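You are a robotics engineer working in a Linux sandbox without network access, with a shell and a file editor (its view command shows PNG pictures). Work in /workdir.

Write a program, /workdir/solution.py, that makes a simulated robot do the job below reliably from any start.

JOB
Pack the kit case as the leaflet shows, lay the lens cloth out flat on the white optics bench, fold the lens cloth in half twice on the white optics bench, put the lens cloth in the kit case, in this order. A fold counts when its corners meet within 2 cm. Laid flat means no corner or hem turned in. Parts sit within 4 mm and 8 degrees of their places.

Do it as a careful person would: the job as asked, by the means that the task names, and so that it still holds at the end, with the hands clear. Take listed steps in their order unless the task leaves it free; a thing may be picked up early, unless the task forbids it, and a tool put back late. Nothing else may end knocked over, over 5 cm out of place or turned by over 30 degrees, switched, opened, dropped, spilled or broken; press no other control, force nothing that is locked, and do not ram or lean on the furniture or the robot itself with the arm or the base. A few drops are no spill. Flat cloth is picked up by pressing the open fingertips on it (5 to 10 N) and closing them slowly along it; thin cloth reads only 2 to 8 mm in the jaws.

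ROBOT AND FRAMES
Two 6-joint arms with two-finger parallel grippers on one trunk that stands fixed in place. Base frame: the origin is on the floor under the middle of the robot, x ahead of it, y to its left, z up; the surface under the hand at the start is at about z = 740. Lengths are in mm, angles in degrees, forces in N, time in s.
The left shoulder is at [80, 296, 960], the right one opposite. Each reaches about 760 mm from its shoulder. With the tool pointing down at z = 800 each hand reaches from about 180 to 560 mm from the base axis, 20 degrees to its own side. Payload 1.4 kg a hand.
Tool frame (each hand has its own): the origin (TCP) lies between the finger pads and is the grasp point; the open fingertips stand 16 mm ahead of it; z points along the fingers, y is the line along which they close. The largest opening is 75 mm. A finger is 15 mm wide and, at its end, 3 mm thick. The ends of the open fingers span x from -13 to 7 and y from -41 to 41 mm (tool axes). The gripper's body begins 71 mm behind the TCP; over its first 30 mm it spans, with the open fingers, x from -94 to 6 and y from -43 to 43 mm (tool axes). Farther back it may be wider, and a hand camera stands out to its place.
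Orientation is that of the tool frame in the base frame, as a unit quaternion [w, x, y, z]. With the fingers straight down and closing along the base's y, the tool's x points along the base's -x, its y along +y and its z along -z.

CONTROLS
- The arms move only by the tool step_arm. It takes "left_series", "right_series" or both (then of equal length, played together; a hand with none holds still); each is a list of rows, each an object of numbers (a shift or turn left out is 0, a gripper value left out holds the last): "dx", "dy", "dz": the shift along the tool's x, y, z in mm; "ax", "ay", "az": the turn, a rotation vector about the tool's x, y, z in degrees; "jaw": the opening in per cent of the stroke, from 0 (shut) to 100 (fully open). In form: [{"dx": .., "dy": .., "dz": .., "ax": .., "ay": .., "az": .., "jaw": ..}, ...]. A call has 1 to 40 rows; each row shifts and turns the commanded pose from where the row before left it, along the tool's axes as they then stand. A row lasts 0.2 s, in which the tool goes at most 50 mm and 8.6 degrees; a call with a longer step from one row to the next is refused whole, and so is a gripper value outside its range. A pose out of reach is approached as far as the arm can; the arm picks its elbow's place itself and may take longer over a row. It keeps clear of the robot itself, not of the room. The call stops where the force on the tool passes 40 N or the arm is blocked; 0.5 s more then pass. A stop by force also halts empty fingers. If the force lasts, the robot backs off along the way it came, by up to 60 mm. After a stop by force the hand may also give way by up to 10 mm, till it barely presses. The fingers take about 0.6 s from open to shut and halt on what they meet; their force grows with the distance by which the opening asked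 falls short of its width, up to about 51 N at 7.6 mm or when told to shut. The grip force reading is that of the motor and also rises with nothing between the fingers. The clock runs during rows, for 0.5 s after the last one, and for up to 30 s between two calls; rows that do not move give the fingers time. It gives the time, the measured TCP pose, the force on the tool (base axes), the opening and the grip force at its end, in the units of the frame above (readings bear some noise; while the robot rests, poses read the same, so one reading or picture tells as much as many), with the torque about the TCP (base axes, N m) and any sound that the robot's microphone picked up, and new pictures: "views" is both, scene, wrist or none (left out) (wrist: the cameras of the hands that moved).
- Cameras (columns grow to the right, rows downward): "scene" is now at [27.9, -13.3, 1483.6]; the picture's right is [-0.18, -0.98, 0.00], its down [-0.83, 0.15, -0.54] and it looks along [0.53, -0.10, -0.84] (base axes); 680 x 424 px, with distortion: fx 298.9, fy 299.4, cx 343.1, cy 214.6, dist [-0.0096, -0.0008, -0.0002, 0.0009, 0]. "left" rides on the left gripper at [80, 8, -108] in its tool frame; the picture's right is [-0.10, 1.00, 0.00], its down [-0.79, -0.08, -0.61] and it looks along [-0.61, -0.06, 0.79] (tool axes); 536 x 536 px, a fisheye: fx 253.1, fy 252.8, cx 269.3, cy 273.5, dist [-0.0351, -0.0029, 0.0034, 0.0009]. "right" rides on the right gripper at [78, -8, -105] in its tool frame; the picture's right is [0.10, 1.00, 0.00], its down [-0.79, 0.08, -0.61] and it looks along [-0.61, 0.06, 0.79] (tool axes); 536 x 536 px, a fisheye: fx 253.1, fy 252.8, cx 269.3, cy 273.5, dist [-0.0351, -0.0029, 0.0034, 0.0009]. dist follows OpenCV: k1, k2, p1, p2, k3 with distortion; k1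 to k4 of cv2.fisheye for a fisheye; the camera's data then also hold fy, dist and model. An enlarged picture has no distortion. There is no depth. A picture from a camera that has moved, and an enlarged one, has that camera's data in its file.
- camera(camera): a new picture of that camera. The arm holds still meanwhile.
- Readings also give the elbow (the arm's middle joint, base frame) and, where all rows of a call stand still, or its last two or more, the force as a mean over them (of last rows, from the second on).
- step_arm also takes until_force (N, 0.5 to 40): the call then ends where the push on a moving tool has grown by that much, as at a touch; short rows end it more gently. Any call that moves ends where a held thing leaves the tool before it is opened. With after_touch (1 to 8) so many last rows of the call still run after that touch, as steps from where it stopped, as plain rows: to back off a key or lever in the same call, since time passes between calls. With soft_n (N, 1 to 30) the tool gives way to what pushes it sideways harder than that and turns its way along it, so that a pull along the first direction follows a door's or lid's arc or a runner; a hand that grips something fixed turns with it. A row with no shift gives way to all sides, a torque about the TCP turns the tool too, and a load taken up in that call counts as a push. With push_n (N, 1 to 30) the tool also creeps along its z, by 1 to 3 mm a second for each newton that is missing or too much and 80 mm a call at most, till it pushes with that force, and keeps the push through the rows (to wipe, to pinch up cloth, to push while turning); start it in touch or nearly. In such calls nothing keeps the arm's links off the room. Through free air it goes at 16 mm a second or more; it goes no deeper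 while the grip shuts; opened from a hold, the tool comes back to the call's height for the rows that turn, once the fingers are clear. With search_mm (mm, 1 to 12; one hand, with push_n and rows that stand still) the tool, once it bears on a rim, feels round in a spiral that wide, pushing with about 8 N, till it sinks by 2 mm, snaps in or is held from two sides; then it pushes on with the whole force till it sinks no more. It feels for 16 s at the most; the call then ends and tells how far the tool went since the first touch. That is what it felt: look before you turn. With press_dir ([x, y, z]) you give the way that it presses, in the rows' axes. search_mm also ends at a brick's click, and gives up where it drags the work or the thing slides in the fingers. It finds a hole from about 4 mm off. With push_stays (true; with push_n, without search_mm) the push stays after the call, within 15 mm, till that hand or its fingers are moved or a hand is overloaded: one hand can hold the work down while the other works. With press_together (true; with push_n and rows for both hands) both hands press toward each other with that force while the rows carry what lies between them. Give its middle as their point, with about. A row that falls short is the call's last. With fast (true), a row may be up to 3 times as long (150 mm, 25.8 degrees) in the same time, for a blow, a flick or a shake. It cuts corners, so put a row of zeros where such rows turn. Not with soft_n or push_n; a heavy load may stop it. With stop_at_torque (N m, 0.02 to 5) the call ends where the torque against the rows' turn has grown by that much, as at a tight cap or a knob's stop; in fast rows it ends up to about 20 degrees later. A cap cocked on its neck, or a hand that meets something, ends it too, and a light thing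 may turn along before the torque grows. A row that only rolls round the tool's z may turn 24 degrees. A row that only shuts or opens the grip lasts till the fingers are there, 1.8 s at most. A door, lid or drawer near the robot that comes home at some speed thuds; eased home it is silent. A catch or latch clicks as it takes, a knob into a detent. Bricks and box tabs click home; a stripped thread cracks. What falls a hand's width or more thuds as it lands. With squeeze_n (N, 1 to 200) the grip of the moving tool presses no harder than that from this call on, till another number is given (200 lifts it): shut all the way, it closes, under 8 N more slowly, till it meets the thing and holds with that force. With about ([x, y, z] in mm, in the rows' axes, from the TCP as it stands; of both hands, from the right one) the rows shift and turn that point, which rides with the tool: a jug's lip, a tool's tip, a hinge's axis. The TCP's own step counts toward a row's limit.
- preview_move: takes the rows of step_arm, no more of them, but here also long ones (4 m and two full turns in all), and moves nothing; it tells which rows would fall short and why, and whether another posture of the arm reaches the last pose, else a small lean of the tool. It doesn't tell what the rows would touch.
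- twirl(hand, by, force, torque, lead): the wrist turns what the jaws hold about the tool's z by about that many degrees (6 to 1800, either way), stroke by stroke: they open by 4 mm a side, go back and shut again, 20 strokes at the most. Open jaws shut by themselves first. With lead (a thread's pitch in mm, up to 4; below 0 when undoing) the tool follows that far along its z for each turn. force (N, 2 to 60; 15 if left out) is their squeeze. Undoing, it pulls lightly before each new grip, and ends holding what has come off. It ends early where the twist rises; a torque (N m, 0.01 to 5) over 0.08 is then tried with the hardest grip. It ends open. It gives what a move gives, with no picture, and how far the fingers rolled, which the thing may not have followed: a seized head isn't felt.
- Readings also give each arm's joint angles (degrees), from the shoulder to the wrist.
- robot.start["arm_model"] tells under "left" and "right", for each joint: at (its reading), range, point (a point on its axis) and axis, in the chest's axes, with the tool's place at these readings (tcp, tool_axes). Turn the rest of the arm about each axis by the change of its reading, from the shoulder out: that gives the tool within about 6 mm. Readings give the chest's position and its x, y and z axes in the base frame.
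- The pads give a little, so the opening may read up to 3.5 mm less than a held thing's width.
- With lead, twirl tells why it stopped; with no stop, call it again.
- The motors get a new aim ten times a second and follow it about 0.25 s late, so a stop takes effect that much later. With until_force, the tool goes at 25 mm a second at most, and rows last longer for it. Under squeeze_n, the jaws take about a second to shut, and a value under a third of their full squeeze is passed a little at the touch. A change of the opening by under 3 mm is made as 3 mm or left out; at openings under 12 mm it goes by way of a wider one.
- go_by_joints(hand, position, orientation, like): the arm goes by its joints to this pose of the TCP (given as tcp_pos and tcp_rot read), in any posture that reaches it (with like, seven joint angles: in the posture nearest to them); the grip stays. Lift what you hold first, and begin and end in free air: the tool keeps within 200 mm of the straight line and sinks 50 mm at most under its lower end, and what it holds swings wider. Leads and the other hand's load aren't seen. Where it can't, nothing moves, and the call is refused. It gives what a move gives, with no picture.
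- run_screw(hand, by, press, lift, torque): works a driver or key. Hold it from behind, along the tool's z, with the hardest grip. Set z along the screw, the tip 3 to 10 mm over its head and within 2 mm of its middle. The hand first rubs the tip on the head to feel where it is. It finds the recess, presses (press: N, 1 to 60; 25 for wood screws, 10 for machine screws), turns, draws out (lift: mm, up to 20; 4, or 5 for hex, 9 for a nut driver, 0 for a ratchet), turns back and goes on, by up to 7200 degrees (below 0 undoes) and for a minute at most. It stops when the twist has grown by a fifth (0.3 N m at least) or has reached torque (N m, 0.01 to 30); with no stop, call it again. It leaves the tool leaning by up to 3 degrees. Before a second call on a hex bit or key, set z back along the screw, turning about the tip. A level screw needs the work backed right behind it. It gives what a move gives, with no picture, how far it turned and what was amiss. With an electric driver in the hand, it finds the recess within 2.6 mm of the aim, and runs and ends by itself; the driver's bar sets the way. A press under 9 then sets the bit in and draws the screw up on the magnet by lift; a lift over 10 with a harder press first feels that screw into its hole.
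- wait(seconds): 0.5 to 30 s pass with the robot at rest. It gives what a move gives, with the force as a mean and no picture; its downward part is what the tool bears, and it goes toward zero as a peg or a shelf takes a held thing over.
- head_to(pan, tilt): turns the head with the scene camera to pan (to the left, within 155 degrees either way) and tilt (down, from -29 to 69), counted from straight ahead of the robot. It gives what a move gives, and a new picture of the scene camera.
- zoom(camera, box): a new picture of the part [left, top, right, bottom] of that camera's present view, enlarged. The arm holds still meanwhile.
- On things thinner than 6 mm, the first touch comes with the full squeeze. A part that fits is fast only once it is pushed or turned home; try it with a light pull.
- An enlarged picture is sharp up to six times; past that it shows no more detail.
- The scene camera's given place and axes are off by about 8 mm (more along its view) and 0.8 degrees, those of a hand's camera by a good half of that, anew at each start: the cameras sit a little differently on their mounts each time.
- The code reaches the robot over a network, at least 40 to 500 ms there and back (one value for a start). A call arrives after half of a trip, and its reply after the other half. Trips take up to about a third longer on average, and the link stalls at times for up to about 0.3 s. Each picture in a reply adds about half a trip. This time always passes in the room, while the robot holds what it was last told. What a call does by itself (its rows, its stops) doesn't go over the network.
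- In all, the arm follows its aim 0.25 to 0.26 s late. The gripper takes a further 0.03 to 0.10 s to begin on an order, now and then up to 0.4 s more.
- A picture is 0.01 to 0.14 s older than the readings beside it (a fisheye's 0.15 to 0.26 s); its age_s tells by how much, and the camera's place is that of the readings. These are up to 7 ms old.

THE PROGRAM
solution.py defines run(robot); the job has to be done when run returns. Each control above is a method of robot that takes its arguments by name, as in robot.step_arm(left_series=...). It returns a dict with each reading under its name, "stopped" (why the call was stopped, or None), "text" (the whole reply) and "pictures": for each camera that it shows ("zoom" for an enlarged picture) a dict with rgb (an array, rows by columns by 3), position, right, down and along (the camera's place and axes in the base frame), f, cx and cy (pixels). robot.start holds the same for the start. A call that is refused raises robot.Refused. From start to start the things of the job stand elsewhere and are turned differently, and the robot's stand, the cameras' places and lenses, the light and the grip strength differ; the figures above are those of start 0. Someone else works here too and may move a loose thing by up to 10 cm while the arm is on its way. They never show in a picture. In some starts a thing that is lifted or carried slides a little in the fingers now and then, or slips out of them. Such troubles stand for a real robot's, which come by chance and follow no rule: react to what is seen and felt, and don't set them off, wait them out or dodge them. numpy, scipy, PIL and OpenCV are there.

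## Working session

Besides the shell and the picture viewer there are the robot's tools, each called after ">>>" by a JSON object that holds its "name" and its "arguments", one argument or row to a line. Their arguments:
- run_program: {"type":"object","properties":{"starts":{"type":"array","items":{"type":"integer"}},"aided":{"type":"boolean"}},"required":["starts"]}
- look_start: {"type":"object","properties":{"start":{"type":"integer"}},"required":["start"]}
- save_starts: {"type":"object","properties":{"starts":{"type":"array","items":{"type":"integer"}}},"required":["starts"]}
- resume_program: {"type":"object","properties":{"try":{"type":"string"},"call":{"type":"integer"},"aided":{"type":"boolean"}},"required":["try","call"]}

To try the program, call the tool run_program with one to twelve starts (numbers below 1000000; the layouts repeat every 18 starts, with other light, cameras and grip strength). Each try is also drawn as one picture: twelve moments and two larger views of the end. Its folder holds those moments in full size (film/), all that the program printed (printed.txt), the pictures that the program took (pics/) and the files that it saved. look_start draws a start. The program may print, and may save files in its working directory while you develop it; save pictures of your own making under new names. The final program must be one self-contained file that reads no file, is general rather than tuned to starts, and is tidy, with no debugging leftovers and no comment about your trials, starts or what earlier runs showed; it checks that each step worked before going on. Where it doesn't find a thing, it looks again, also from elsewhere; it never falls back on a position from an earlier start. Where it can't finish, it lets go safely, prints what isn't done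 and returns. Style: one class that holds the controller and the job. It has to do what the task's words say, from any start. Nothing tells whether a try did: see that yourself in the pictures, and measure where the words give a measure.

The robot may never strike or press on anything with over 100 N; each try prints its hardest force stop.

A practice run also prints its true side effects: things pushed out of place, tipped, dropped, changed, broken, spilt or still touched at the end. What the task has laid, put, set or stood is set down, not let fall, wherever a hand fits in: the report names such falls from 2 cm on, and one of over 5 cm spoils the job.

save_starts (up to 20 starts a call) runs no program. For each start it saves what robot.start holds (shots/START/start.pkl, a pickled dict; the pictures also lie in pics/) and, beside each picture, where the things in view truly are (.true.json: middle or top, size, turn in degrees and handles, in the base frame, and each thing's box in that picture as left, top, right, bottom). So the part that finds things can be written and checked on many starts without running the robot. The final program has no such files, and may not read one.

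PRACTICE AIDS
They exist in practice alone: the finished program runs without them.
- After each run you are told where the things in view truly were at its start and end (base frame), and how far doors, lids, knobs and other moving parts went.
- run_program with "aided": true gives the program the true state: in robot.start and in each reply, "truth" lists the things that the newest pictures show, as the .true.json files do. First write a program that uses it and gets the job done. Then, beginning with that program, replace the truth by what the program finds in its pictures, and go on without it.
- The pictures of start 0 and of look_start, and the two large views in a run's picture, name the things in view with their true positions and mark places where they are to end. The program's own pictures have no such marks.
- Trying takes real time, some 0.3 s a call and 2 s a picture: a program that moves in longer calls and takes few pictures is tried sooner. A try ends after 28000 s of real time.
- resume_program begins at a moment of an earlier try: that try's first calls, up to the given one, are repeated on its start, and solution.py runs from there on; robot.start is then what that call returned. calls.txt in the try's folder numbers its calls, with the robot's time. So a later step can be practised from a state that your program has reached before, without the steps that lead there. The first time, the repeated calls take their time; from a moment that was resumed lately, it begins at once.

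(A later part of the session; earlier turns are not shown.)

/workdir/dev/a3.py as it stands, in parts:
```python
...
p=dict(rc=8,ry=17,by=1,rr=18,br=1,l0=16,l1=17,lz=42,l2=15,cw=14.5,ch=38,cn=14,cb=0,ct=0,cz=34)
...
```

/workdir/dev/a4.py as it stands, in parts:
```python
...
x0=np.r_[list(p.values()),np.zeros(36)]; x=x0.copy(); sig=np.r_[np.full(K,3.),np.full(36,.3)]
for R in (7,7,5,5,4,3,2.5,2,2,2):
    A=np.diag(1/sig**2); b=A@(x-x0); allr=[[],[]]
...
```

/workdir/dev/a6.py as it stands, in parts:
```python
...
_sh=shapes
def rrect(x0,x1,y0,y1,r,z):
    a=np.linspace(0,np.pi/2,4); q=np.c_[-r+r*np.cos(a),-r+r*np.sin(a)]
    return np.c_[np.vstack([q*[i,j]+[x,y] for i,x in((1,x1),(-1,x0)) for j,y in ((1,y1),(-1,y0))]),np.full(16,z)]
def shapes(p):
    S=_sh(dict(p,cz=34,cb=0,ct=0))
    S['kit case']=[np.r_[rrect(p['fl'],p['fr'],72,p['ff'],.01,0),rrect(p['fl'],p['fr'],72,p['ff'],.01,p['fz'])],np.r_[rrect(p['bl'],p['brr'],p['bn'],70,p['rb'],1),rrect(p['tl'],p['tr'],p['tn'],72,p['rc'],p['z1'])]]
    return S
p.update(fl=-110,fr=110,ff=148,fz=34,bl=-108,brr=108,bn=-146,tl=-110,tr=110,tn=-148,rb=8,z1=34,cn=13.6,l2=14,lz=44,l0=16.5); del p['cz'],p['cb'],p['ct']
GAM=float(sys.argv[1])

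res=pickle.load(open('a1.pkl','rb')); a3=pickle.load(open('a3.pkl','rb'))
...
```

```bash
cd /workdir/dev; python3 - <<'E'
s=open('a4.py').read()
i=s.index("def shapes(p)"); j=s.index("GAM=")
s=s[:i]+'''def shapes(p):
    S=_sh(dict(p,cz=34,cb=0,ct=0))
    S['kit case']=[np.r_[rrect(-p['fw'],p['fw'],72,p['ff'],.01,p['f0']),rrect(-p['fw'],p['fw'],72,p['ff'],.01,p['fz'])],np.r_[rrect(-p['bw'],p['bw'],-38-p['bw'],70,p['rb'],p['z0']),rrect(-p['tw'],p['tw'],-38-p['tw'],72,p['rc'],p['z1'])]]
    S['kit case']=[Rot.from_rotvec(np.radians([p['ax'],p['ay'],p['az']])).apply(V)+[p['ox'],p['oy'],0] for V in S['kit case']]
    return S
p.update(fw=110,ff=148,fz=34,f0=0,bw=108.5,tw=110,z0=1,rb=7,z1=34,cn=13.6,l2=14,lz=44,l0=16.5,ax=0,ay=0,az=0,ox=0,oy=0); del p['cz'],p['cb'],p['ct']
'''+s[j:]
s=s.replace("(7,7,5,5,4,3,2.5,2,2,2)","(12,12,9,7,7,5,5,4,3,3)")
open('a4.py','w').write(s)
E
tail -n 9 a6.py >> a4.py; python3 a4.py 2.2 -.5
```

```text
3 [np.float64(0.39458197343607593), np.float64(0.13997453653106406)] {'rc': 6.23, 'ry': 17.35, 'by': 1.22, 'rr': 18.08, 'br': 1.19, 'l0': 16.7, 'l1': 17.07, 'lz': 44.0, 'l2': 14.24, 'cw': 14.4, 'ch': 37.89, 'cn': 13.67, 'fw': 110.22, 'ff': 147.48, 'fz': 32.87, 'f0': -0.65, 'bw': 107.28, 'tw': 108.96, 'z0': -0.1, 'rb': -1.22, 'z1': 33.48, 'ax': -0.0, 'ay': 0.05, 'az': -0.07, 'ox': 1.29, 'oy': -0.44}
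[[ 0.14  0.48 -0.3  -0.27 -0.41  0.05  0.48  0.14  0.1 ]
 [ 0.05 -0.22 -0.26  0.59  0.57  0.1  -0.19  0.07  0.02]
 [-0.13 -0.23  0.24 -0.12  0.02  0.2   0.32  0.07 -0.12]
 [ 0.13 -0.16 -0.64 -0.43  0.24 -0.29 -0.15  0.1  -0.25]]
0  far [-0.8 -0.3  2.1] near [-0.5 -0.   0.2] Lbox [0.1 0.5 0.5] Ltray [-0.   0.3  0.5] Rbox [-1.9  0.9  1.2] Rtray [-0.8 -0.5  2.1]
0  far [-1.1 -0.4  0.5] Lbox [0.9 1.1 1.2] Rbox [2.5 2.5 2.8]
[2.95 3.22 4.36] [-0.16 -0.09  0.1 ]
0  far [0.1 0.6 0.8] near [-1.8 -0.5 -0. ] Lbox [0.6 0.7 0.8] Ltray [-3.  -2.9 -1.2]
[-2.85 -7.71  8.46] [ 0.82 -1.47  0.08]
0  far [0.  0.1 0.3] near [-0.3 -0.1  0.1] Lbox [-1.1 -0.6 -0.3] Ltray [-0.5 -0.   0.3] Rbox [-0.2  0.   0. ] Rtray [-0.3 -0.2  0. ]
[-11.29  -2.28   8.86] [ 0.27 -0.93  0.01]
0  far [-0.3  0.   0.3] near [-0.3 -0.1  0.4] Lbox [-0.1 -0.1  0. ] Ltray [-0.1 -0.   0. ] Rbox [-0.1  0.1  0.2] Rtray [-0.2 -0.   0.3]
[-15.71  -7.29   6.2 ] [-0.61 -1.69  0.26]
0  far [0.  0.2 0.3] near [-0.2  0.   0.5] Lbox [-0.6 -0.5 -0.4] Ltray [-0.7  0.2  0.6] Rbox [-0.5 -0.5 -0.4] Rtray [-0.2  0.1  0.2]
[-13.86  -2.26   9.81] [ 0.33 -1.24  0.58]
0  far [-0.1  0.3  0.4] near [-0.3  0.1  0.9] Lbox [-2.2 -2.  -1.9] Ltray [-1.3 -0.9  0.1] Rbox [-1.7 -1.4  0.8] Rtray [-0.4 -0.1  0.2]
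[ -7.29 -14.24  14.27] [0.1  0.24 0.9 ]
0  far [0.  0.1 0.3] near [-0.2 -0.1  0.1] Lbox [-1.2 -1.   0.2] Ltray [-0.5 -0.3  0. ]
[-4.97 -4.1   9.94] [ 0.31 -1.31  0.13]
0  far [-3.  -2.1 -1.1] near [-0.8 -0.1  0.6] Lbox [0.8 0.8 0.8] Ltray [0.3 0.5 0.9] Rbox [-3. -3. -3.] Rtray [0.2 0.7 1.5]
[-16.93   8.38  -2.08] [-0.53 -2.26 -0.26]
0  far [0.1 0.1 0.3] near [-0.2  0.1  0.4] Lbox [-1.4 -0.9 -0.7] Ltray [-0.7  0.3  0.9] Rbox [-1.  -0.9 -0.8] Rtray [-0.3 -0.2  0.2]
[-3.6  -7.36 12.14] [ 0.49 -1.53  0.27]
0  far [-0.1  0.   0.2] Rbox [-0.1  0.   0.1]
[-15.83  -0.92   6.15] [ 0.35 -0.56  0.31]
0  far [-0.2  0.   0.2] near [-1.8 -1.2  0.1] Lbox [-0.6 -0.2 -0.1] Ltray [-0.2  0.1  0.3] Rtray [-0.9  0.1  0.8]
[-29.01   1.2    8.61] [-0.47 -2.32 -0.31]
0  far [-3.  -3.  -1.2] near [-1.6 -0.1  0.3] Lbox [0.5 0.5 0.5] Ltray [0.2 0.5 0.7] Rbox [-3. -3. -3.] Rtray [-0.3  1.1  2. ]
[-16.2    6.51  -1.56] [-0.38 -2.03 -0.08]
0  far [-0.2  0.1  0.2] near [-1.7 -1.   0.2] Lbox [-0.5 -0.4 -0.1] Ltray [-0.3  0.1  0.4] Rbox [0.2 0.6 1.2] Rtray [-1.1  0.1  0.8]
[-28.97   0.6    8.78] [-0.72 -2.23 -0.23]
0  far [-0.2 -0.   0.1] near [-0.3 -0.1  0. ] Lbox [-0.1 -0.   0.1] Ltray [-0.1  0.   0.2] Rbox [0.  0.1 0.2] Rtray [-0.   0.   0.1]
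[-0.22  3.72 -6.7 ] [-2.09  1.96  0.27]
0  far [-0.1 -0.   0. ] near [-0.2 -0.   0.1] Lbox [-0.2 -0.   0.1] Ltray [-0.1 -0.   0.1] Rbox [0.  0.1 0.1] Rtray [-0.   0.   0.1]
[ 0.    1.59 -6.5 ] [-2.6   1.55 -0.03]
0  near [-0.2 -0.1  0. ] Ltray [-0.1 -0.   0.1] Rbox [-0.1 -0.   0. ] Rtray [-0.   0.   0.1]
[ 0.33  3.8  -5.83] [-1.69  2.28  0.72]
0  far [-0.   0.1  0.2] Lbox [0.  0.1 0.2] Ltray [-0.1  0.1  0.3] Rbox [-0.   0.1  0.1]
[ 2.98  2.09 -1.31] [-2.83  1.37  0.13]
0  far [0.  0.2 0.3] near [-1.1  0.1  0.4] Ltray [-0.1  0.   0.2] Rbox [-0.2 -0.1 -0.1] Rtray [-0.1  0.   0.1]
[ 1.46  3.85 -4.5 ] [-1.43  2.53  0.33]
0  far [-0.1 -0.1  0. ] near [-0.2 -0.   0.1] Ltray [-0.1  0.   0.1] Rbox [0.1 0.1 0.2] Rtray [-0.   0.   0.1]
[-0.84  4.05 -8.55] [-2.12  2.07  0.4 ]
0  far [-0.1  0.   0.1] near [-3.   0.1  0.3] Lbox [-0.1  0.   0.2] Ltray [-0.1 -0.   0.1] Rbox [-0.   0.   0.1] Rtray [-0.   0.   0.1]
[ 0.78  1.06 -6.69] [-3.04  0.92 -0.15]
0  far [-0.   0.1  0.3] near [-0.2 -0.   0.1] Lbox [-0.1 -0.   0.1] Ltray [-0.2 -0.2 -0.1] Rtray [-0.2 -0.1 -0. ]
[-0.49  3.64 -5.76] [-1.5   2.18 -0.53]
0  far [-0.1 -0.   0.1] near [-0.3 -0.1  0.6] Lbox [-0.1  0.1  0.1] Ltray [-0.1 -0.   0.1] Rbox [-0.1  0.   0.1] Rtray [-0.1  0.   0.1]
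[-0.52  2.07 -5.73] [-2.37  1.82  0.2 ]
0  far [-0.2 -0.1  0. ] near [-0.2 -0.   0.1] Lbox [-0.3 -0.1  0.2] Ltray [-0.2 -0.1  0.2] Rbox [0.1 0.1 0.2] Rtray [-0.1  0.   0.1]
[-0.37  2.22 -7.13] [-2.23  1.79 -0.24]
0  far [0.1 0.2 0.2] Lbox [-0.   0.1  0.2] Ltray [0.1 0.4 0.6]
[ 4.61  3.33 -1.23] [-3.62  0.67 -0.32]
0  far [0.1 0.1 0.3] near [-0.3  0.2  0.4] Ltray [-0.6  0.   0.2] Rbox [-0.3 -0.3 -0.1] Rtray [-0.1  0.1  0.3]
[-0.07  3.85 -8.06] [-0.08  2.77  0.93]
0  far [0.1 0.2 0.3] near [-0.4  0.2  0.5] Ltray [-0.1 -0.   0.1] Rbox [-0.1 -0.  -0. ] Rtray [-0.1 -0.   0. ]
[ 0.18  3.38 -4.66] [-1.52  2.24  0.58]
0  far [-0.1 -0.   0.1] near [-3.  -0.1  0.3] Lbox [-0.1  0.   0.1] Ltray [-0.2 -0.   0.1] Rbox [-0.   0.1  0.1] Rtray [-0.1  0.   0.1]
[ 1.1   0.82 -6.86] [-2.96  0.95 -0.29]
1  far [-0.9 -0.6  0.6] near [-0.4  0.1  0.4] Lbox [-0.2  0.   0.8] Rbox [0.  0.3 0.5] Rtray [-0.1  0.3  0.5]
1  far [-1.2 -0.6 -0. ] Lbox [-0.3 -0.2  0. ] Rbox [0.9 0.9 1.1]
[-4.11 -5.4  -3.99] [-0.28 -0.12  0.2 ]
1  far [-0.2  0.1  0.4] near [-0.2  0.1  0.2] Ltray [0.6 0.6 0.8] Rtray [-0.1 -0.   0.1]
[-2.87 -1.92  6.25] [0.72 1.78 0.32]
1  far [0.2 0.3 0.6] near [-0.1  0.1  0.2] Lbox [0.6 0.6 1.4]
[ 0.38 -5.96  6.31] [-0.71  1.43 -0.01]
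1  far [0.  0.2 0.3] near [-3.  -2.5  0.7] Lbox [-1.9 -1.8  0.4] Ltray [-0.6 -0.3  0.5] Rtray [-0.5  0.1  0.7]
[-5.49  1.86  6.74] [ 1.28  0.62 -0.45]
1  far [0.1 0.4 0.6] near [-0.2  0.   0.4] Lbox [-0.9 -0.7 -0.5] Ltray [-0.1  0.1  0.3] Rbox [-0.3  0.3  0.7] Rtray [-0.5 -0.4  0.6]
[-3.51 -2.12  4.26] [1.8  1.12 0.12]
1  far [0.4 0.5 0.7] near [-1.4 -0.   0.5] Lbox [0.1 0.3 0.6] Rtray [-0.   0.   0.1]
[-0.78 -3.55  6.14] [ 0.16  1.52 -0.  ]
1  far [-0.1  0.1  0.3] near [-0.3  0.   0.4] Lbox [-1.5 -1.2 -0.2] Ltray [-0.6 -0.3  0.7] Rbox [-0.4 -0.2 -0. ] Rtray [-0.1  0.   0.2]
[-2.53  0.18  7.51] [ 1.07  1.51 -0.08]
1  far [0.  0.1 0.3] near [-1.5  0.1  0.4] Ltray [-0.1  0.1  0.4] Rbox [-0.5 -0.5 -0.4] Rtray [-0.6 -0.   0.5]
[-2.88 -1.18  1.91] [1.87 1.21 0.34]
1  far [-0.3 -0.1  0. ] near [-0.7  1.5  2.1] Lbox [-1.1 -1.  -0.9] Ltray [-0.1  0.1  0.4] Rbox [0.8 1.  1.3] Rtray [-1.3 -0.   0.6]
[-5.21  1.54  1.78] [2.12 0.85 0.38]
1  far [0.3 0.4 0.7] near [-1.   0.1  0.4] Lbox [0.3 0.5 0.8] Ltray [-2.1  0.2  0.5]
[-0.91 -7.35  4.69] [-0.4   1.28 -0.17]
1  far [0.3 0.4 0.5] near [-0.2 -0.   0.2] Lbox [0.1 0.4 0.5]
[-1.18 -5.99  4.87] [-0.91  1.65  0.02]
1  far [-0.1  0.   0.1] near [-3.  -2.3 -0.3] Ltray [-0.9 -0.4  0.5] Rbox [0.9 1.1 1.2] Rtray [-0.6 -0.1  1.1]
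[-5.92  2.06  7.33] [ 1.23  0.74 -0.28]
1  far [0.  0.1 0.3] near [-0.7  0.1  1.1] Ltray [-0.2  0.1  0.3] Rbox [-0.6 -0.4 -0.3] Rtray [-0.7 -0.   0.4]
[-3.91  0.61  1.05] [1.96 0.86 0.15]
1  far [-0.2  0.1  0.3] near [-3.  -2.1 -0.6] Lbox [-2.3 -2.  -1.5] Ltray [-0.9 -0.2  0.5] Rtray [-0.5  0.1  0.6]
[-6.68  2.32  6.98] [ 1.3   0.66 -0.49]
1  near [-0.1  0.   0.2] Ltray [-0.2  0.   0.1] Rtray [-0.   0.   0.1]
[-2.68  4.17 -7.15] [-1.09  1.01  1.38]
1  near [-0.2  0.1  0.4] Ltray [-0.2  0.   0.2] Rtray [-0.   0.   0.3]
[ -2.4    4.31 -11.68] [-0.3   1.33  1.43]
1  far [0.  0.1 0.3] near [-0.   0.2  0.5] Lbox [-0.   0.1  0.2] Ltray [-0.2  0.   0.2] Rbox [-0.1 -0.  -0. ] Rtray [-0.1 -0.1  0. ]
[-1.18  1.25 -3.61] [-1.08  1.43  1.17]
1  far [0.  0.1 0.3] near [-0.5 -0.   0.5] Lbox [0.1 0.3 0.4] Ltray [-0.   0.1  0.3] Rbox [-0.1 -0.1  0. ] Rtray [-0.1  0.   0.2]
[-0.83  1.76 -6.19] [-0.81  1.78  1.37]
1  far [-0.1  0.   0.2] near [-0.   0.   0.2] Lbox [0.  0.3 0.6] Ltray [-0.3 -0.1  0.1] Rtray [-0.2 -0.1  0.3]
[-1.56  4.32 -8.05] [-0.9   1.24  1.32]
1  far [-0.1 -0.   0.2] near [-0.3 -0.   0.4] Lbox [-0.1 -0.   0.2] Ltray [-0.2 -0.1  0. ] Rtray [-0.4 -0.1 -0. ]
[-2.53  2.61 -5.98] [-0.98  1.06  0.95]
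1  far [0.1 0.1 0.3] near [-0.3 -0.   0.3] Ltray [-0.4 -0.1  0.1] Rtray [-0.3 -0.1  0. ]
[-1.39  3.23 -7.06] [-0.64  1.4   0.95]
1  far [-0.   0.   0.1] near [-0.1 -0.   0.2] Lbox [-0.2  0.1  0.2] Ltray [-0.1  0.   0.3] Rbox [-0.1  0.1  0.3] Rtray [-0.1  0.   0.1]
[-1.09  3.14 -9.67] [-0.33  1.64  0.91]
1  near [-0.1  0.   0.2] Ltray [-0.3 -0.1  0. ] Rtray [-0.2 -0.   0.1]
[-1.02  4.64 -7.85] [-1.02  1.11  1.09]
1  far [-0.   0.1  0.3] near [-0.5  0.1  1.1] Lbox [-0.   0.1  0.4] Ltray [-0.2 -0.   0.1] Rbox [-0.1 -0.1 -0. ] Rtray [-0.2 -0.   0.1]
[-2.44  1.79 -3.  ] [-1.13  1.34  1.01]
1  far [-0.   0.   0.2] near [-0.1  0.1  0.2] Lbox [0.1 0.1 0.5] Ltray [-0.1  0.   0.1] Rbox [-0.   0.   0.2] Rtray [-0.1  0.   0.1]
[-0.95  3.56 -9.87] [-0.22  1.68  1.49]
1  far [-0.1  0.   0.3] Lbox [-0.1  0.   0.4] Ltray [0.  0.1 0.3] Rbox [-0.1 -0.   0. ] Rtray [0.  0.1 0.1]
[ 0.9   3.1  -1.05] [-0.98  1.46  0.47]
1  far [-0.   0.   0.1] near [-0.2  0.1  0.1] Lbox [-0.1  0.1  0.2] Ltray [-0.1  0.1  0.2] Rbox [-0.   0.1  0.3] Rtray [-0.1  0.   0.1]
[-0.3   3.55 -9.93] [-0.27  1.55  1.16]
1  far [-0.   0.1  0.3] near [-0.6  0.   0.4] Lbox [-0.1  0.1  0.1] Ltray [-0.   0.1  0.2] Rbox [-0.2 -0.1  0. ] Rtray [-0.1  0.   0.1]
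[-1.84  0.61 -6.93] [-0.58  1.63  1.28]
2  far [-0.8 -0.5  0.9] near [-0.2  0.3  0.6] Lbox [0.1 0.2 0.9] Ltray [0.8 1.3 1.7] Rbox [0.4 0.5 0.6] Rtray [-0.7  0.8  1. ]
2  far [-1.2 -0.6  0.2] Lbox [0.1 0.4 2.1]
[ 4.91  4.32 -8.24] [-0.12  0.33  0.75]
2  far [-0.1  0.   0.2] near [-0.9  2.   2.7] Lbox [-0.7 -0.5 -0.3] Ltray [-0.6  0.2  0.4] Rbox [0.2 0.4 0.5] Rtray [-0.7  0.1  0.6]
[-13.41  -0.14   0.88] [ 2.32 -1.58  0.91]
2  far [-0.1 -0.1  0.2] near [-0.2  0.   0.3] Lbox [-0.1 -0.   0. ] Ltray [0.  0.1 0.2] Rbox [-0.1  0.1  0.3]
[-14.47  -6.6   -6.98] [ 2.19 -1.72  0.98]
2  far [-0.1  0.   0.2] near [-0.3  0.1  0.7] Lbox [-1.5 -0.8 -0.2] Ltray [-1.  -0.   1.4] Rtray [-0.4 -0.1 -0. ]
[-9.87 -1.84  3.73] [ 2.01 -0.21  1.25]
2  far [0.1 0.2 0.4] near [-0.3  0.   0.2] Lbox [-0.9 -0.7 -0.5] Ltray [-0.4  0.   0.3] Rbox [-0.5 -0.2  0.5] Rtray [-0.5 -0.2  0.5]
[-11.59  -6.23  -0.35] [ 2.19 -0.76  1.29]
2  near [-1.7 -0.4  0.3] Lbox [0.9 2.  2. ]
[ -4.17 -13.19  -3.25] [1.14 0.91 0.8 ]
2  far [-0.1  0.1  0.4] near [-2.5 -1.4  0.5] Ltray [-0.3 -0.   0.3] Rbox [-0.9 -0.2  3. ]
[-30.28  -6.88  -5.28] [ 1.65 -2.18  0.17]
2  far [0.  0.1 0.2] near [-0.3 -0.   0.3] Lbox [-1.5 -0.8  0.1] Ltray [-0.8 -0.4  0.1]
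[ -3.9  -14.26  -3.65] [1.68 0.48 0.65]
2  far [-0.1  0.   0.4] Lbox [0.5 0.5 0.7]
[-10.62  -8.44  -1.74] [1.23 0.96 1.68]
2  far [-0.1  0.2  0.3] near [-1.2  1.2  1.8] Lbox [-0.5 -0.4 -0.2] Ltray [-0.6  0.1  0.7] Rbox [-0.3 -0.2  0.2] Rtray [-0.4 -0.   0.8]
[-13.06   0.45   1.23] [ 2.15 -1.57  0.98]
2  far [-0.1  0.1  0.5] near [-2.1 -1.1  0.2] Ltray [-0.3 -0.1  0.2] Rbox [-0.4 -0.1  2.6]
[-28.59  -6.95  -4.74] [ 1.84 -1.81  0.26]
2  far [0.  0.2 0.2] near [-1.2  0.5  0.9] Lbox [-0.4 -0.2 -0.1] Ltray [-0.8  0.2  0.5] Rbox [-0.3 -0.2 -0. ] Rtray [-0.7  0.1  0.4]
[-11.93  -0.63   0.86] [ 2.24 -1.53  1.02]
2  near [-0.2 -0.1  0.1] Ltray [-0.1  0.   0.1] Rtray [-0.2 -0.   0. ]
[-1.16 -2.24 -0.68] [-0.55 -0.96  0.8 ]
2  far [0.4 0.4 0.6] near [-0.4 -0.1  0.5] Lbox [0.1 0.5 0.6] Ltray [-0.2  0.1  0.3] Rbox [-0.1 -0.1 -0. ] Rtray [-0.1  0.   0.1]
[-3.94 -4.36 -3.6 ] [-0.74 -0.31  0.6 ]
2  far [-0.   0.1  0.3] Lbox [0.1 0.3 0.3] Ltray [-0.1  0.   0.3] Rbox [-0.3 -0.1 -0. ] Rtray [-0.2 -0.   0. ]
[ 1.44 -2.13 -1.87] [-0.15 -1.2   0.7 ]
2  far [0.  0.2 0.4] near [-1.   0.   0.5] Ltray [-0.1  0.   0.1] Rbox [-0.2 -0.2 -0.1] Rtray [-0.1 -0.   0.1]
[ 0.1  -2.96 -3.62] [-1.01 -1.18  0.51]
2  far [0.1 0.2 0.4] near [-0.2 -0.   0.1] Lbox [0.1 0.3 0.4] Ltray [-0.2  0.   0.1] Rtray [-0.1 -0.   0.1]
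[-1.1  -4.11 -2.16] [-0.69 -0.7   0.46]
2  near [-1.8 -0.1  0.6] Ltray [-0.2  0.   0.1] Rtray [-0.2 -0.   0.2]
[ 1.59 -1.19  1.3 ] [-0.39 -1.12  0.19]
2  far [0.2 0.4 0.4] near [-0.1 -0.   0.2] Lbox [-0.   0.2  0.4] Ltray [-0.3 -0.3 -0. ] Rtray [-0.7 -0.4  0.1]
[-1.   -2.61 -0.64] [-0.64 -0.79  0.74]
2  far [0.  0.1 0.4] near [-3.   0.1  0.9] Lbox [0.3 0.5 0.6] Ltray [-0.1  0.   0.3] Rbox [-0.2 -0.1  0. ] Rtray [-0.1 -0.   0.2]
[-3.17 -4.56 -2.74] [-0.96 -0.29  0.5 ]
2  near [-0.1 -0.   0.1] Ltray [-0.2 -0.1  0.1] Rtray [-0.2 -0.   0. ]
[-0.8  -3.06 -0.37] [-0.44 -0.56  0.6 ]
2  far [0.  0.1 0.3] Lbox [0.1 0.2 0.3] Ltray [-0.1  0.1  0.3] Rbox [-0.1 -0.1 -0. ] Rtray [-0.2 -0.1  0. ]
[ 1.54 -1.46 -0.71] [-0.31 -1.45  0.15]
2  near [-0.9  0.   0.4] Ltray [0.1 0.2 0.4] Rtray [-0.1 -0.   0.1]
[-4.51 -4.91 -5.49] [-1.04 -1.19  0.82]
2  far [0.  0.1 0.3] near [0.1 0.3 0.5] Ltray [0.  0.1 0.3] Rbox [-0.1 -0.   0.1] Rtray [-0.3 -0.2 -0. ]
[-2.2  -4.54 -4.09] [-1.07 -0.57  0.57]
2  far [-0.2  0.   0.3] Lbox [0.  0.1 0.5] Ltray [-0.1  0.3  0.4] Rbox [-0.3 -0.1 -0. ]
[ 3.3  -2.85 -1.24] [-0.02 -0.77  0.79]
2  far [0.1 0.4 0.4] near [-1.3  0.2  0.5] Ltray [-0.1 -0.   0.1] Rbox [-0.1 -0.   0. ] Rtray [-0.1 -0.   0.1]
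[-0.63 -3.74 -3.9 ] [-0.83 -1.36  0.53]
2  far [0.  0.1 0.4] near [-3.  -2.7  0.8] Lbox [0.4 0.6 0.6] Ltray [-0.1  0.1  0.3] Rbox [-0.2 -0.1  0.1] Rtray [-0.2 -0.1  0.1]
[-2.46 -3.89 -2.95] [-0.91 -0.32  0.63]
2  far [0.1 0.2 0.4] near [-1.2  0.2  0.4] Ltray [-0.1 -0.   0.1] Rbox [-0.2 -0.2 -0.1] Rtray [-0.2 -0.   0.1]
[-0.57 -3.33 -3.39] [-0.67 -1.31  0.34]
3  far [-0.   0.1  0.3] near [-0.2  0.1  0.5] Lbox [-0.1 -0.1 -0. ] Rbox [-0.6 -0.5 -0.4] Rtray [0.  0.2 0.5]
3  far [-0.   0.2  0.4] Lbox [-0.4 -0.2 -0. ] Rbox [-1.2 -1.1 -1. ]
[-4.27  1.9   5.74] [ 0.37  0.79 -0.18]
3  far [-0.1 -0.   0.3] near [-0.1  0.1  0.4] Lbox [0.3 0.4 0.6] Ltray [-0.1  0.1  0.3] Rbox [-0.4 -0.3 -0.2] Rtray [-0.1 -0.   0.1]
[-5.79 -1.77  5.2 ] [ 1.2  -6.28 -2.23]
3  far [-0.1  0.   0.2] Lbox [0.1 0.2 0.3]
[-14.43  12.68  -5.91] [ 4.17 -4.48 -2.91]
3  far [-0.   0.2  1.2] near [-0.3 -0.   0.5] Lbox [-0.5 -0.5 -0.2] Ltray [-0.7  0.1  0.6] Rbox [-0.4 -0.3 -0.2] Rtray [-0.2  0.   0.2]
[-4.83 -3.77 -2.63] [-1.03 -5.99 -2.63]
3  far [-0.1  0.1  1.2] near [-0.8  0.2  0.6] Ltray [-0.3 -0.   0.1] Rbox [-0.8 -0.4 -0.2] Rtray [-0.5 -0.1  0.8]
[-7.31 -2.16 -0.1 ] [-0.36 -5.62 -2.31]
3  far [-0.   0.   0.2] near [-0.2 -0.   0.2] Lbox [-0.2  0.   0.4] Ltray [-1.1 -0.3  0.2] Rtray [-0.2 -0.   0.1]
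[-5.1   0.34  0.14] [ 1.62 -5.84 -2.57]
3  far [-0.1  0.   0.1] near [-2.4 -1.8  1.7] Lbox [-1.3 -1.  -0.5] Ltray [-0.6  0.   1.8] Rbox [0.  0.2 0.4] Rtray [-0.6 -0.   0.5]
[-8.2   2.94 -2.32] [ 0.23 -6.41 -2.74]
3 
[-20.66  15.58  -3.57] [ 4.15 -3.41 -2.98]
3  far [-0.1 -0.   0.2] near [-0.3  0.   0.3] Ltray [-0.2 -0.   0.1] Rbox [-0.3 -0.2 -0. ] Rtray [-0.3  0.   0.1]
[-8.41 -1.61 -0.64] [-0.02 -6.71 -2.1 ]
3  far [0.  0.2 0.3] near [-0.5  0.1  0.3] Lbox [-0.4 -0.3 -0.2] Ltray [-0.1 -0.   0.1] Rbox [-0.3 -0.1  0. ] Rtray [-0.5  0.   0.4]
[-5.35 -3.87 -2.27] [-0.67 -6.97 -1.78]
3  far [-0.3 -0.1  0.5] near [0.2 0.5 0.9] Lbox [0.5 0.5 0.6]
[-21.65   7.61  -4.01] [ 4.24 -4.91 -2.66]
3  far [-0.1  0.   0.3] near [-0.1  0.   0.4] Lbox [0.2 0.3 0.4] Ltray [0.6 0.8 0.9] Rtray [-0.1  0.   0.2]
[-7.83 -3.03  2.26] [ 0.68 -5.93 -2.34]
3  far [-0.1 -0.   0.1] Lbox [-0.1  0.   0.2]
[-11.09  13.59   0.12] [ 4.7  -4.57 -2.52]
3  far [-0.1  0.   0.1] near [-0.5 -0.   0. ] Lbox [-0.5  0.   0.5]
[-16.19  10.89  -0.32] [ 4.92 -4.03 -2.31]
3  far [0.1 0.2 0.4] near [-0.3 -0.1  0.6] Lbox [-0.8 -0.5 -0.3] Ltray [-0.6  0.1  0.6] Rbox [-0.4 -0.4 -0.3] Rtray [-0.1  0.   0.2]
[-4.99 -4.38 -2.99] [-0.93 -6.05 -2.48]
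3  far [-0.   0.   0.1] near [-0.3  0.   0.4] Ltray [-0.1  0.   0.2] Rbox [-0.4 -0.3 -0.1] Rtray [-0.3  0.   0.3]
[-7.94 -1.28  0.01] [ 0.03 -6.69 -1.94]
3  far [-0.   0.2  1.1] near [-0.3 -0.1  0.6] Lbox [-0.6 -0.5 -0.3] Ltray [-1.   0.2  0.5] Rbox [-0.6 -0.5 -0.4] Rtray [-0.2  0.   0.2]
[-4.83 -5.07 -2.39] [-0.94 -6.03 -2.61]
3  far [-0.1  0.1  0.4] near [-0.2  0.   0.2] Lbox [-0.2  0.2  0.4] Ltray [-0.1  0.   0.1] Rtray [-0. -0.  0.]
[2.54 3.31 6.17] [ 3.45  0.83 -0.23]
3  far [0.1 0.3 0.6] near [-0.1  0.2  0.4] Lbox [-0.1  0.2  0.4] Ltray [-0.1 -0.   0.1]
[5.38 4.06 4.48] [ 4.01 -1.21 -0.26]
3  far [-0.1 -0.   0. ] near [-3.  -0.5  0.4] Lbox [-0.2 -0.1  0.1] Ltray [-0.1  0.   0.2] Rbox [0.  0.1 0.1] Rtray [-0.  0.  0.]
[-0.55  2.24  2.44] [ 3.47  1.28 -0.66]
3  far [0.  0.1 0.1] near [-0.2  0.   0.5] Lbox [-0.1 -0.   0.1] Ltray [-0.1  0.   0.1] Rbox [-0.1 -0.1  0. ] Rtray [-0.1 -0.   0. ]
[0.78 4.95 0.33] [ 3.93 -0.07 -0.5 ]
3  far [-0.1  0.   0.3] near [-0.2  0.   0.3] Lbox [-0.3 -0.1  0.3] Ltray [-0.3 -0.   0.3] Rtray [-0.1  0.   0.1]
[3.2  0.79 7.44] [ 3.73  0.38 -0.61]
3  far [-0.1  0.1  0.2] near [-0.2  0.1  0.2] Lbox [-0.1 -0.   0.3] Ltray [-0.4 -0.2  0. ] Rtray [0.1 0.3 0.3]
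[2.09 4.38 6.2 ] [ 3.54  0.71 -0.32]
3  far [0.  0.2 0.3] near [-0.3  0.1  0.3] Lbox [-0.4 -0.2  0. ] Ltray [-0.4 -0.4 -0.2] Rtray [-0.6 -0.4  0.2]
[2.56 7.07 1.59] [3.8  0.25 0.34]
3  far [-0.1 -0.   0.2] near [-0.   0.3  0.4] Ltray [-0.3  0.   0.1] Rbox [-0.1  0.   0.1] Rtray [-0.1 -0.   0.1]
[4.42 6.35 3.14] [ 4.09 -0.93  0.2 ]
3  far [-0.1 -0.1  0.1] near [-0.1 -0.   0.1] Lbox [-0.1 -0.   0.1] Ltray [-0.3 -0.1  0. ] Rtray [-0.3 -0.1  0. ]
[0.96 3.39 5.24] [3.58 0.88 0.13]
3  far [-0.   0.1  0.2] near [-0.3  0.   0.5] Lbox [-0.1  0.1  0.2] Ltray [-0.2  0.1  0.2] Rbox [-0.1 -0.   0.1] Rtray [-0.   0.   0.1]
[-0.34  4.78  2.81] [ 3.34  1.12 -0.2 ]
3  far [0.1 0.2 2.2] near [-0.2  0.   0.4] Lbox [-0.1  0.1  0.3] Ltray [-0.2 -0.1  0. ] Rbox [-0.   0.   0.1] Rtray [-0.1 -0.   0. ]
[1.91 3.78 2.08] [ 4.05 -0.02 -0.67]
3  far [-0.2 -0.1  0. ] Lbox [-0.1 -0.   0.1] Ltray [-0.2 -0.1  0.1] Rbox [-0.   0.   0.1] Rtray [0.  0.1 0.1]
[-0.19 -0.56  0.59] [ 2.94  2.03 -0.32]
3  far [0.1 0.2 1. ] near [-0.3  0.1  0.5] Ltray [-0.1 -0.   0. ] Rbox [-0.1 -0.   0. ] Rtray [-0.1 -0.1  0. ]
[0.33 4.2  0.07] [ 3.99 -0.13 -0.67]
3  far [-0.1 -0.   0.1] Ltray [-0.2  0.   0.2] Rbox [-0.   0.1  0.2] Rtray [-0.1 -0.   0.1]
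[5.54 6.93 2.85] [ 4.08 -0.89  0.18]
3  far [0.  0.1 0.3] near [-0.3  0.   0.5] Ltray [-0.1 -0.1  0. ] Rbox [-0.1  0.   0. ] Rtray [-0.1 -0.  -0. ]
[0.31 4.25 0.3 ] [ 4.   -0.22 -0.62]
```

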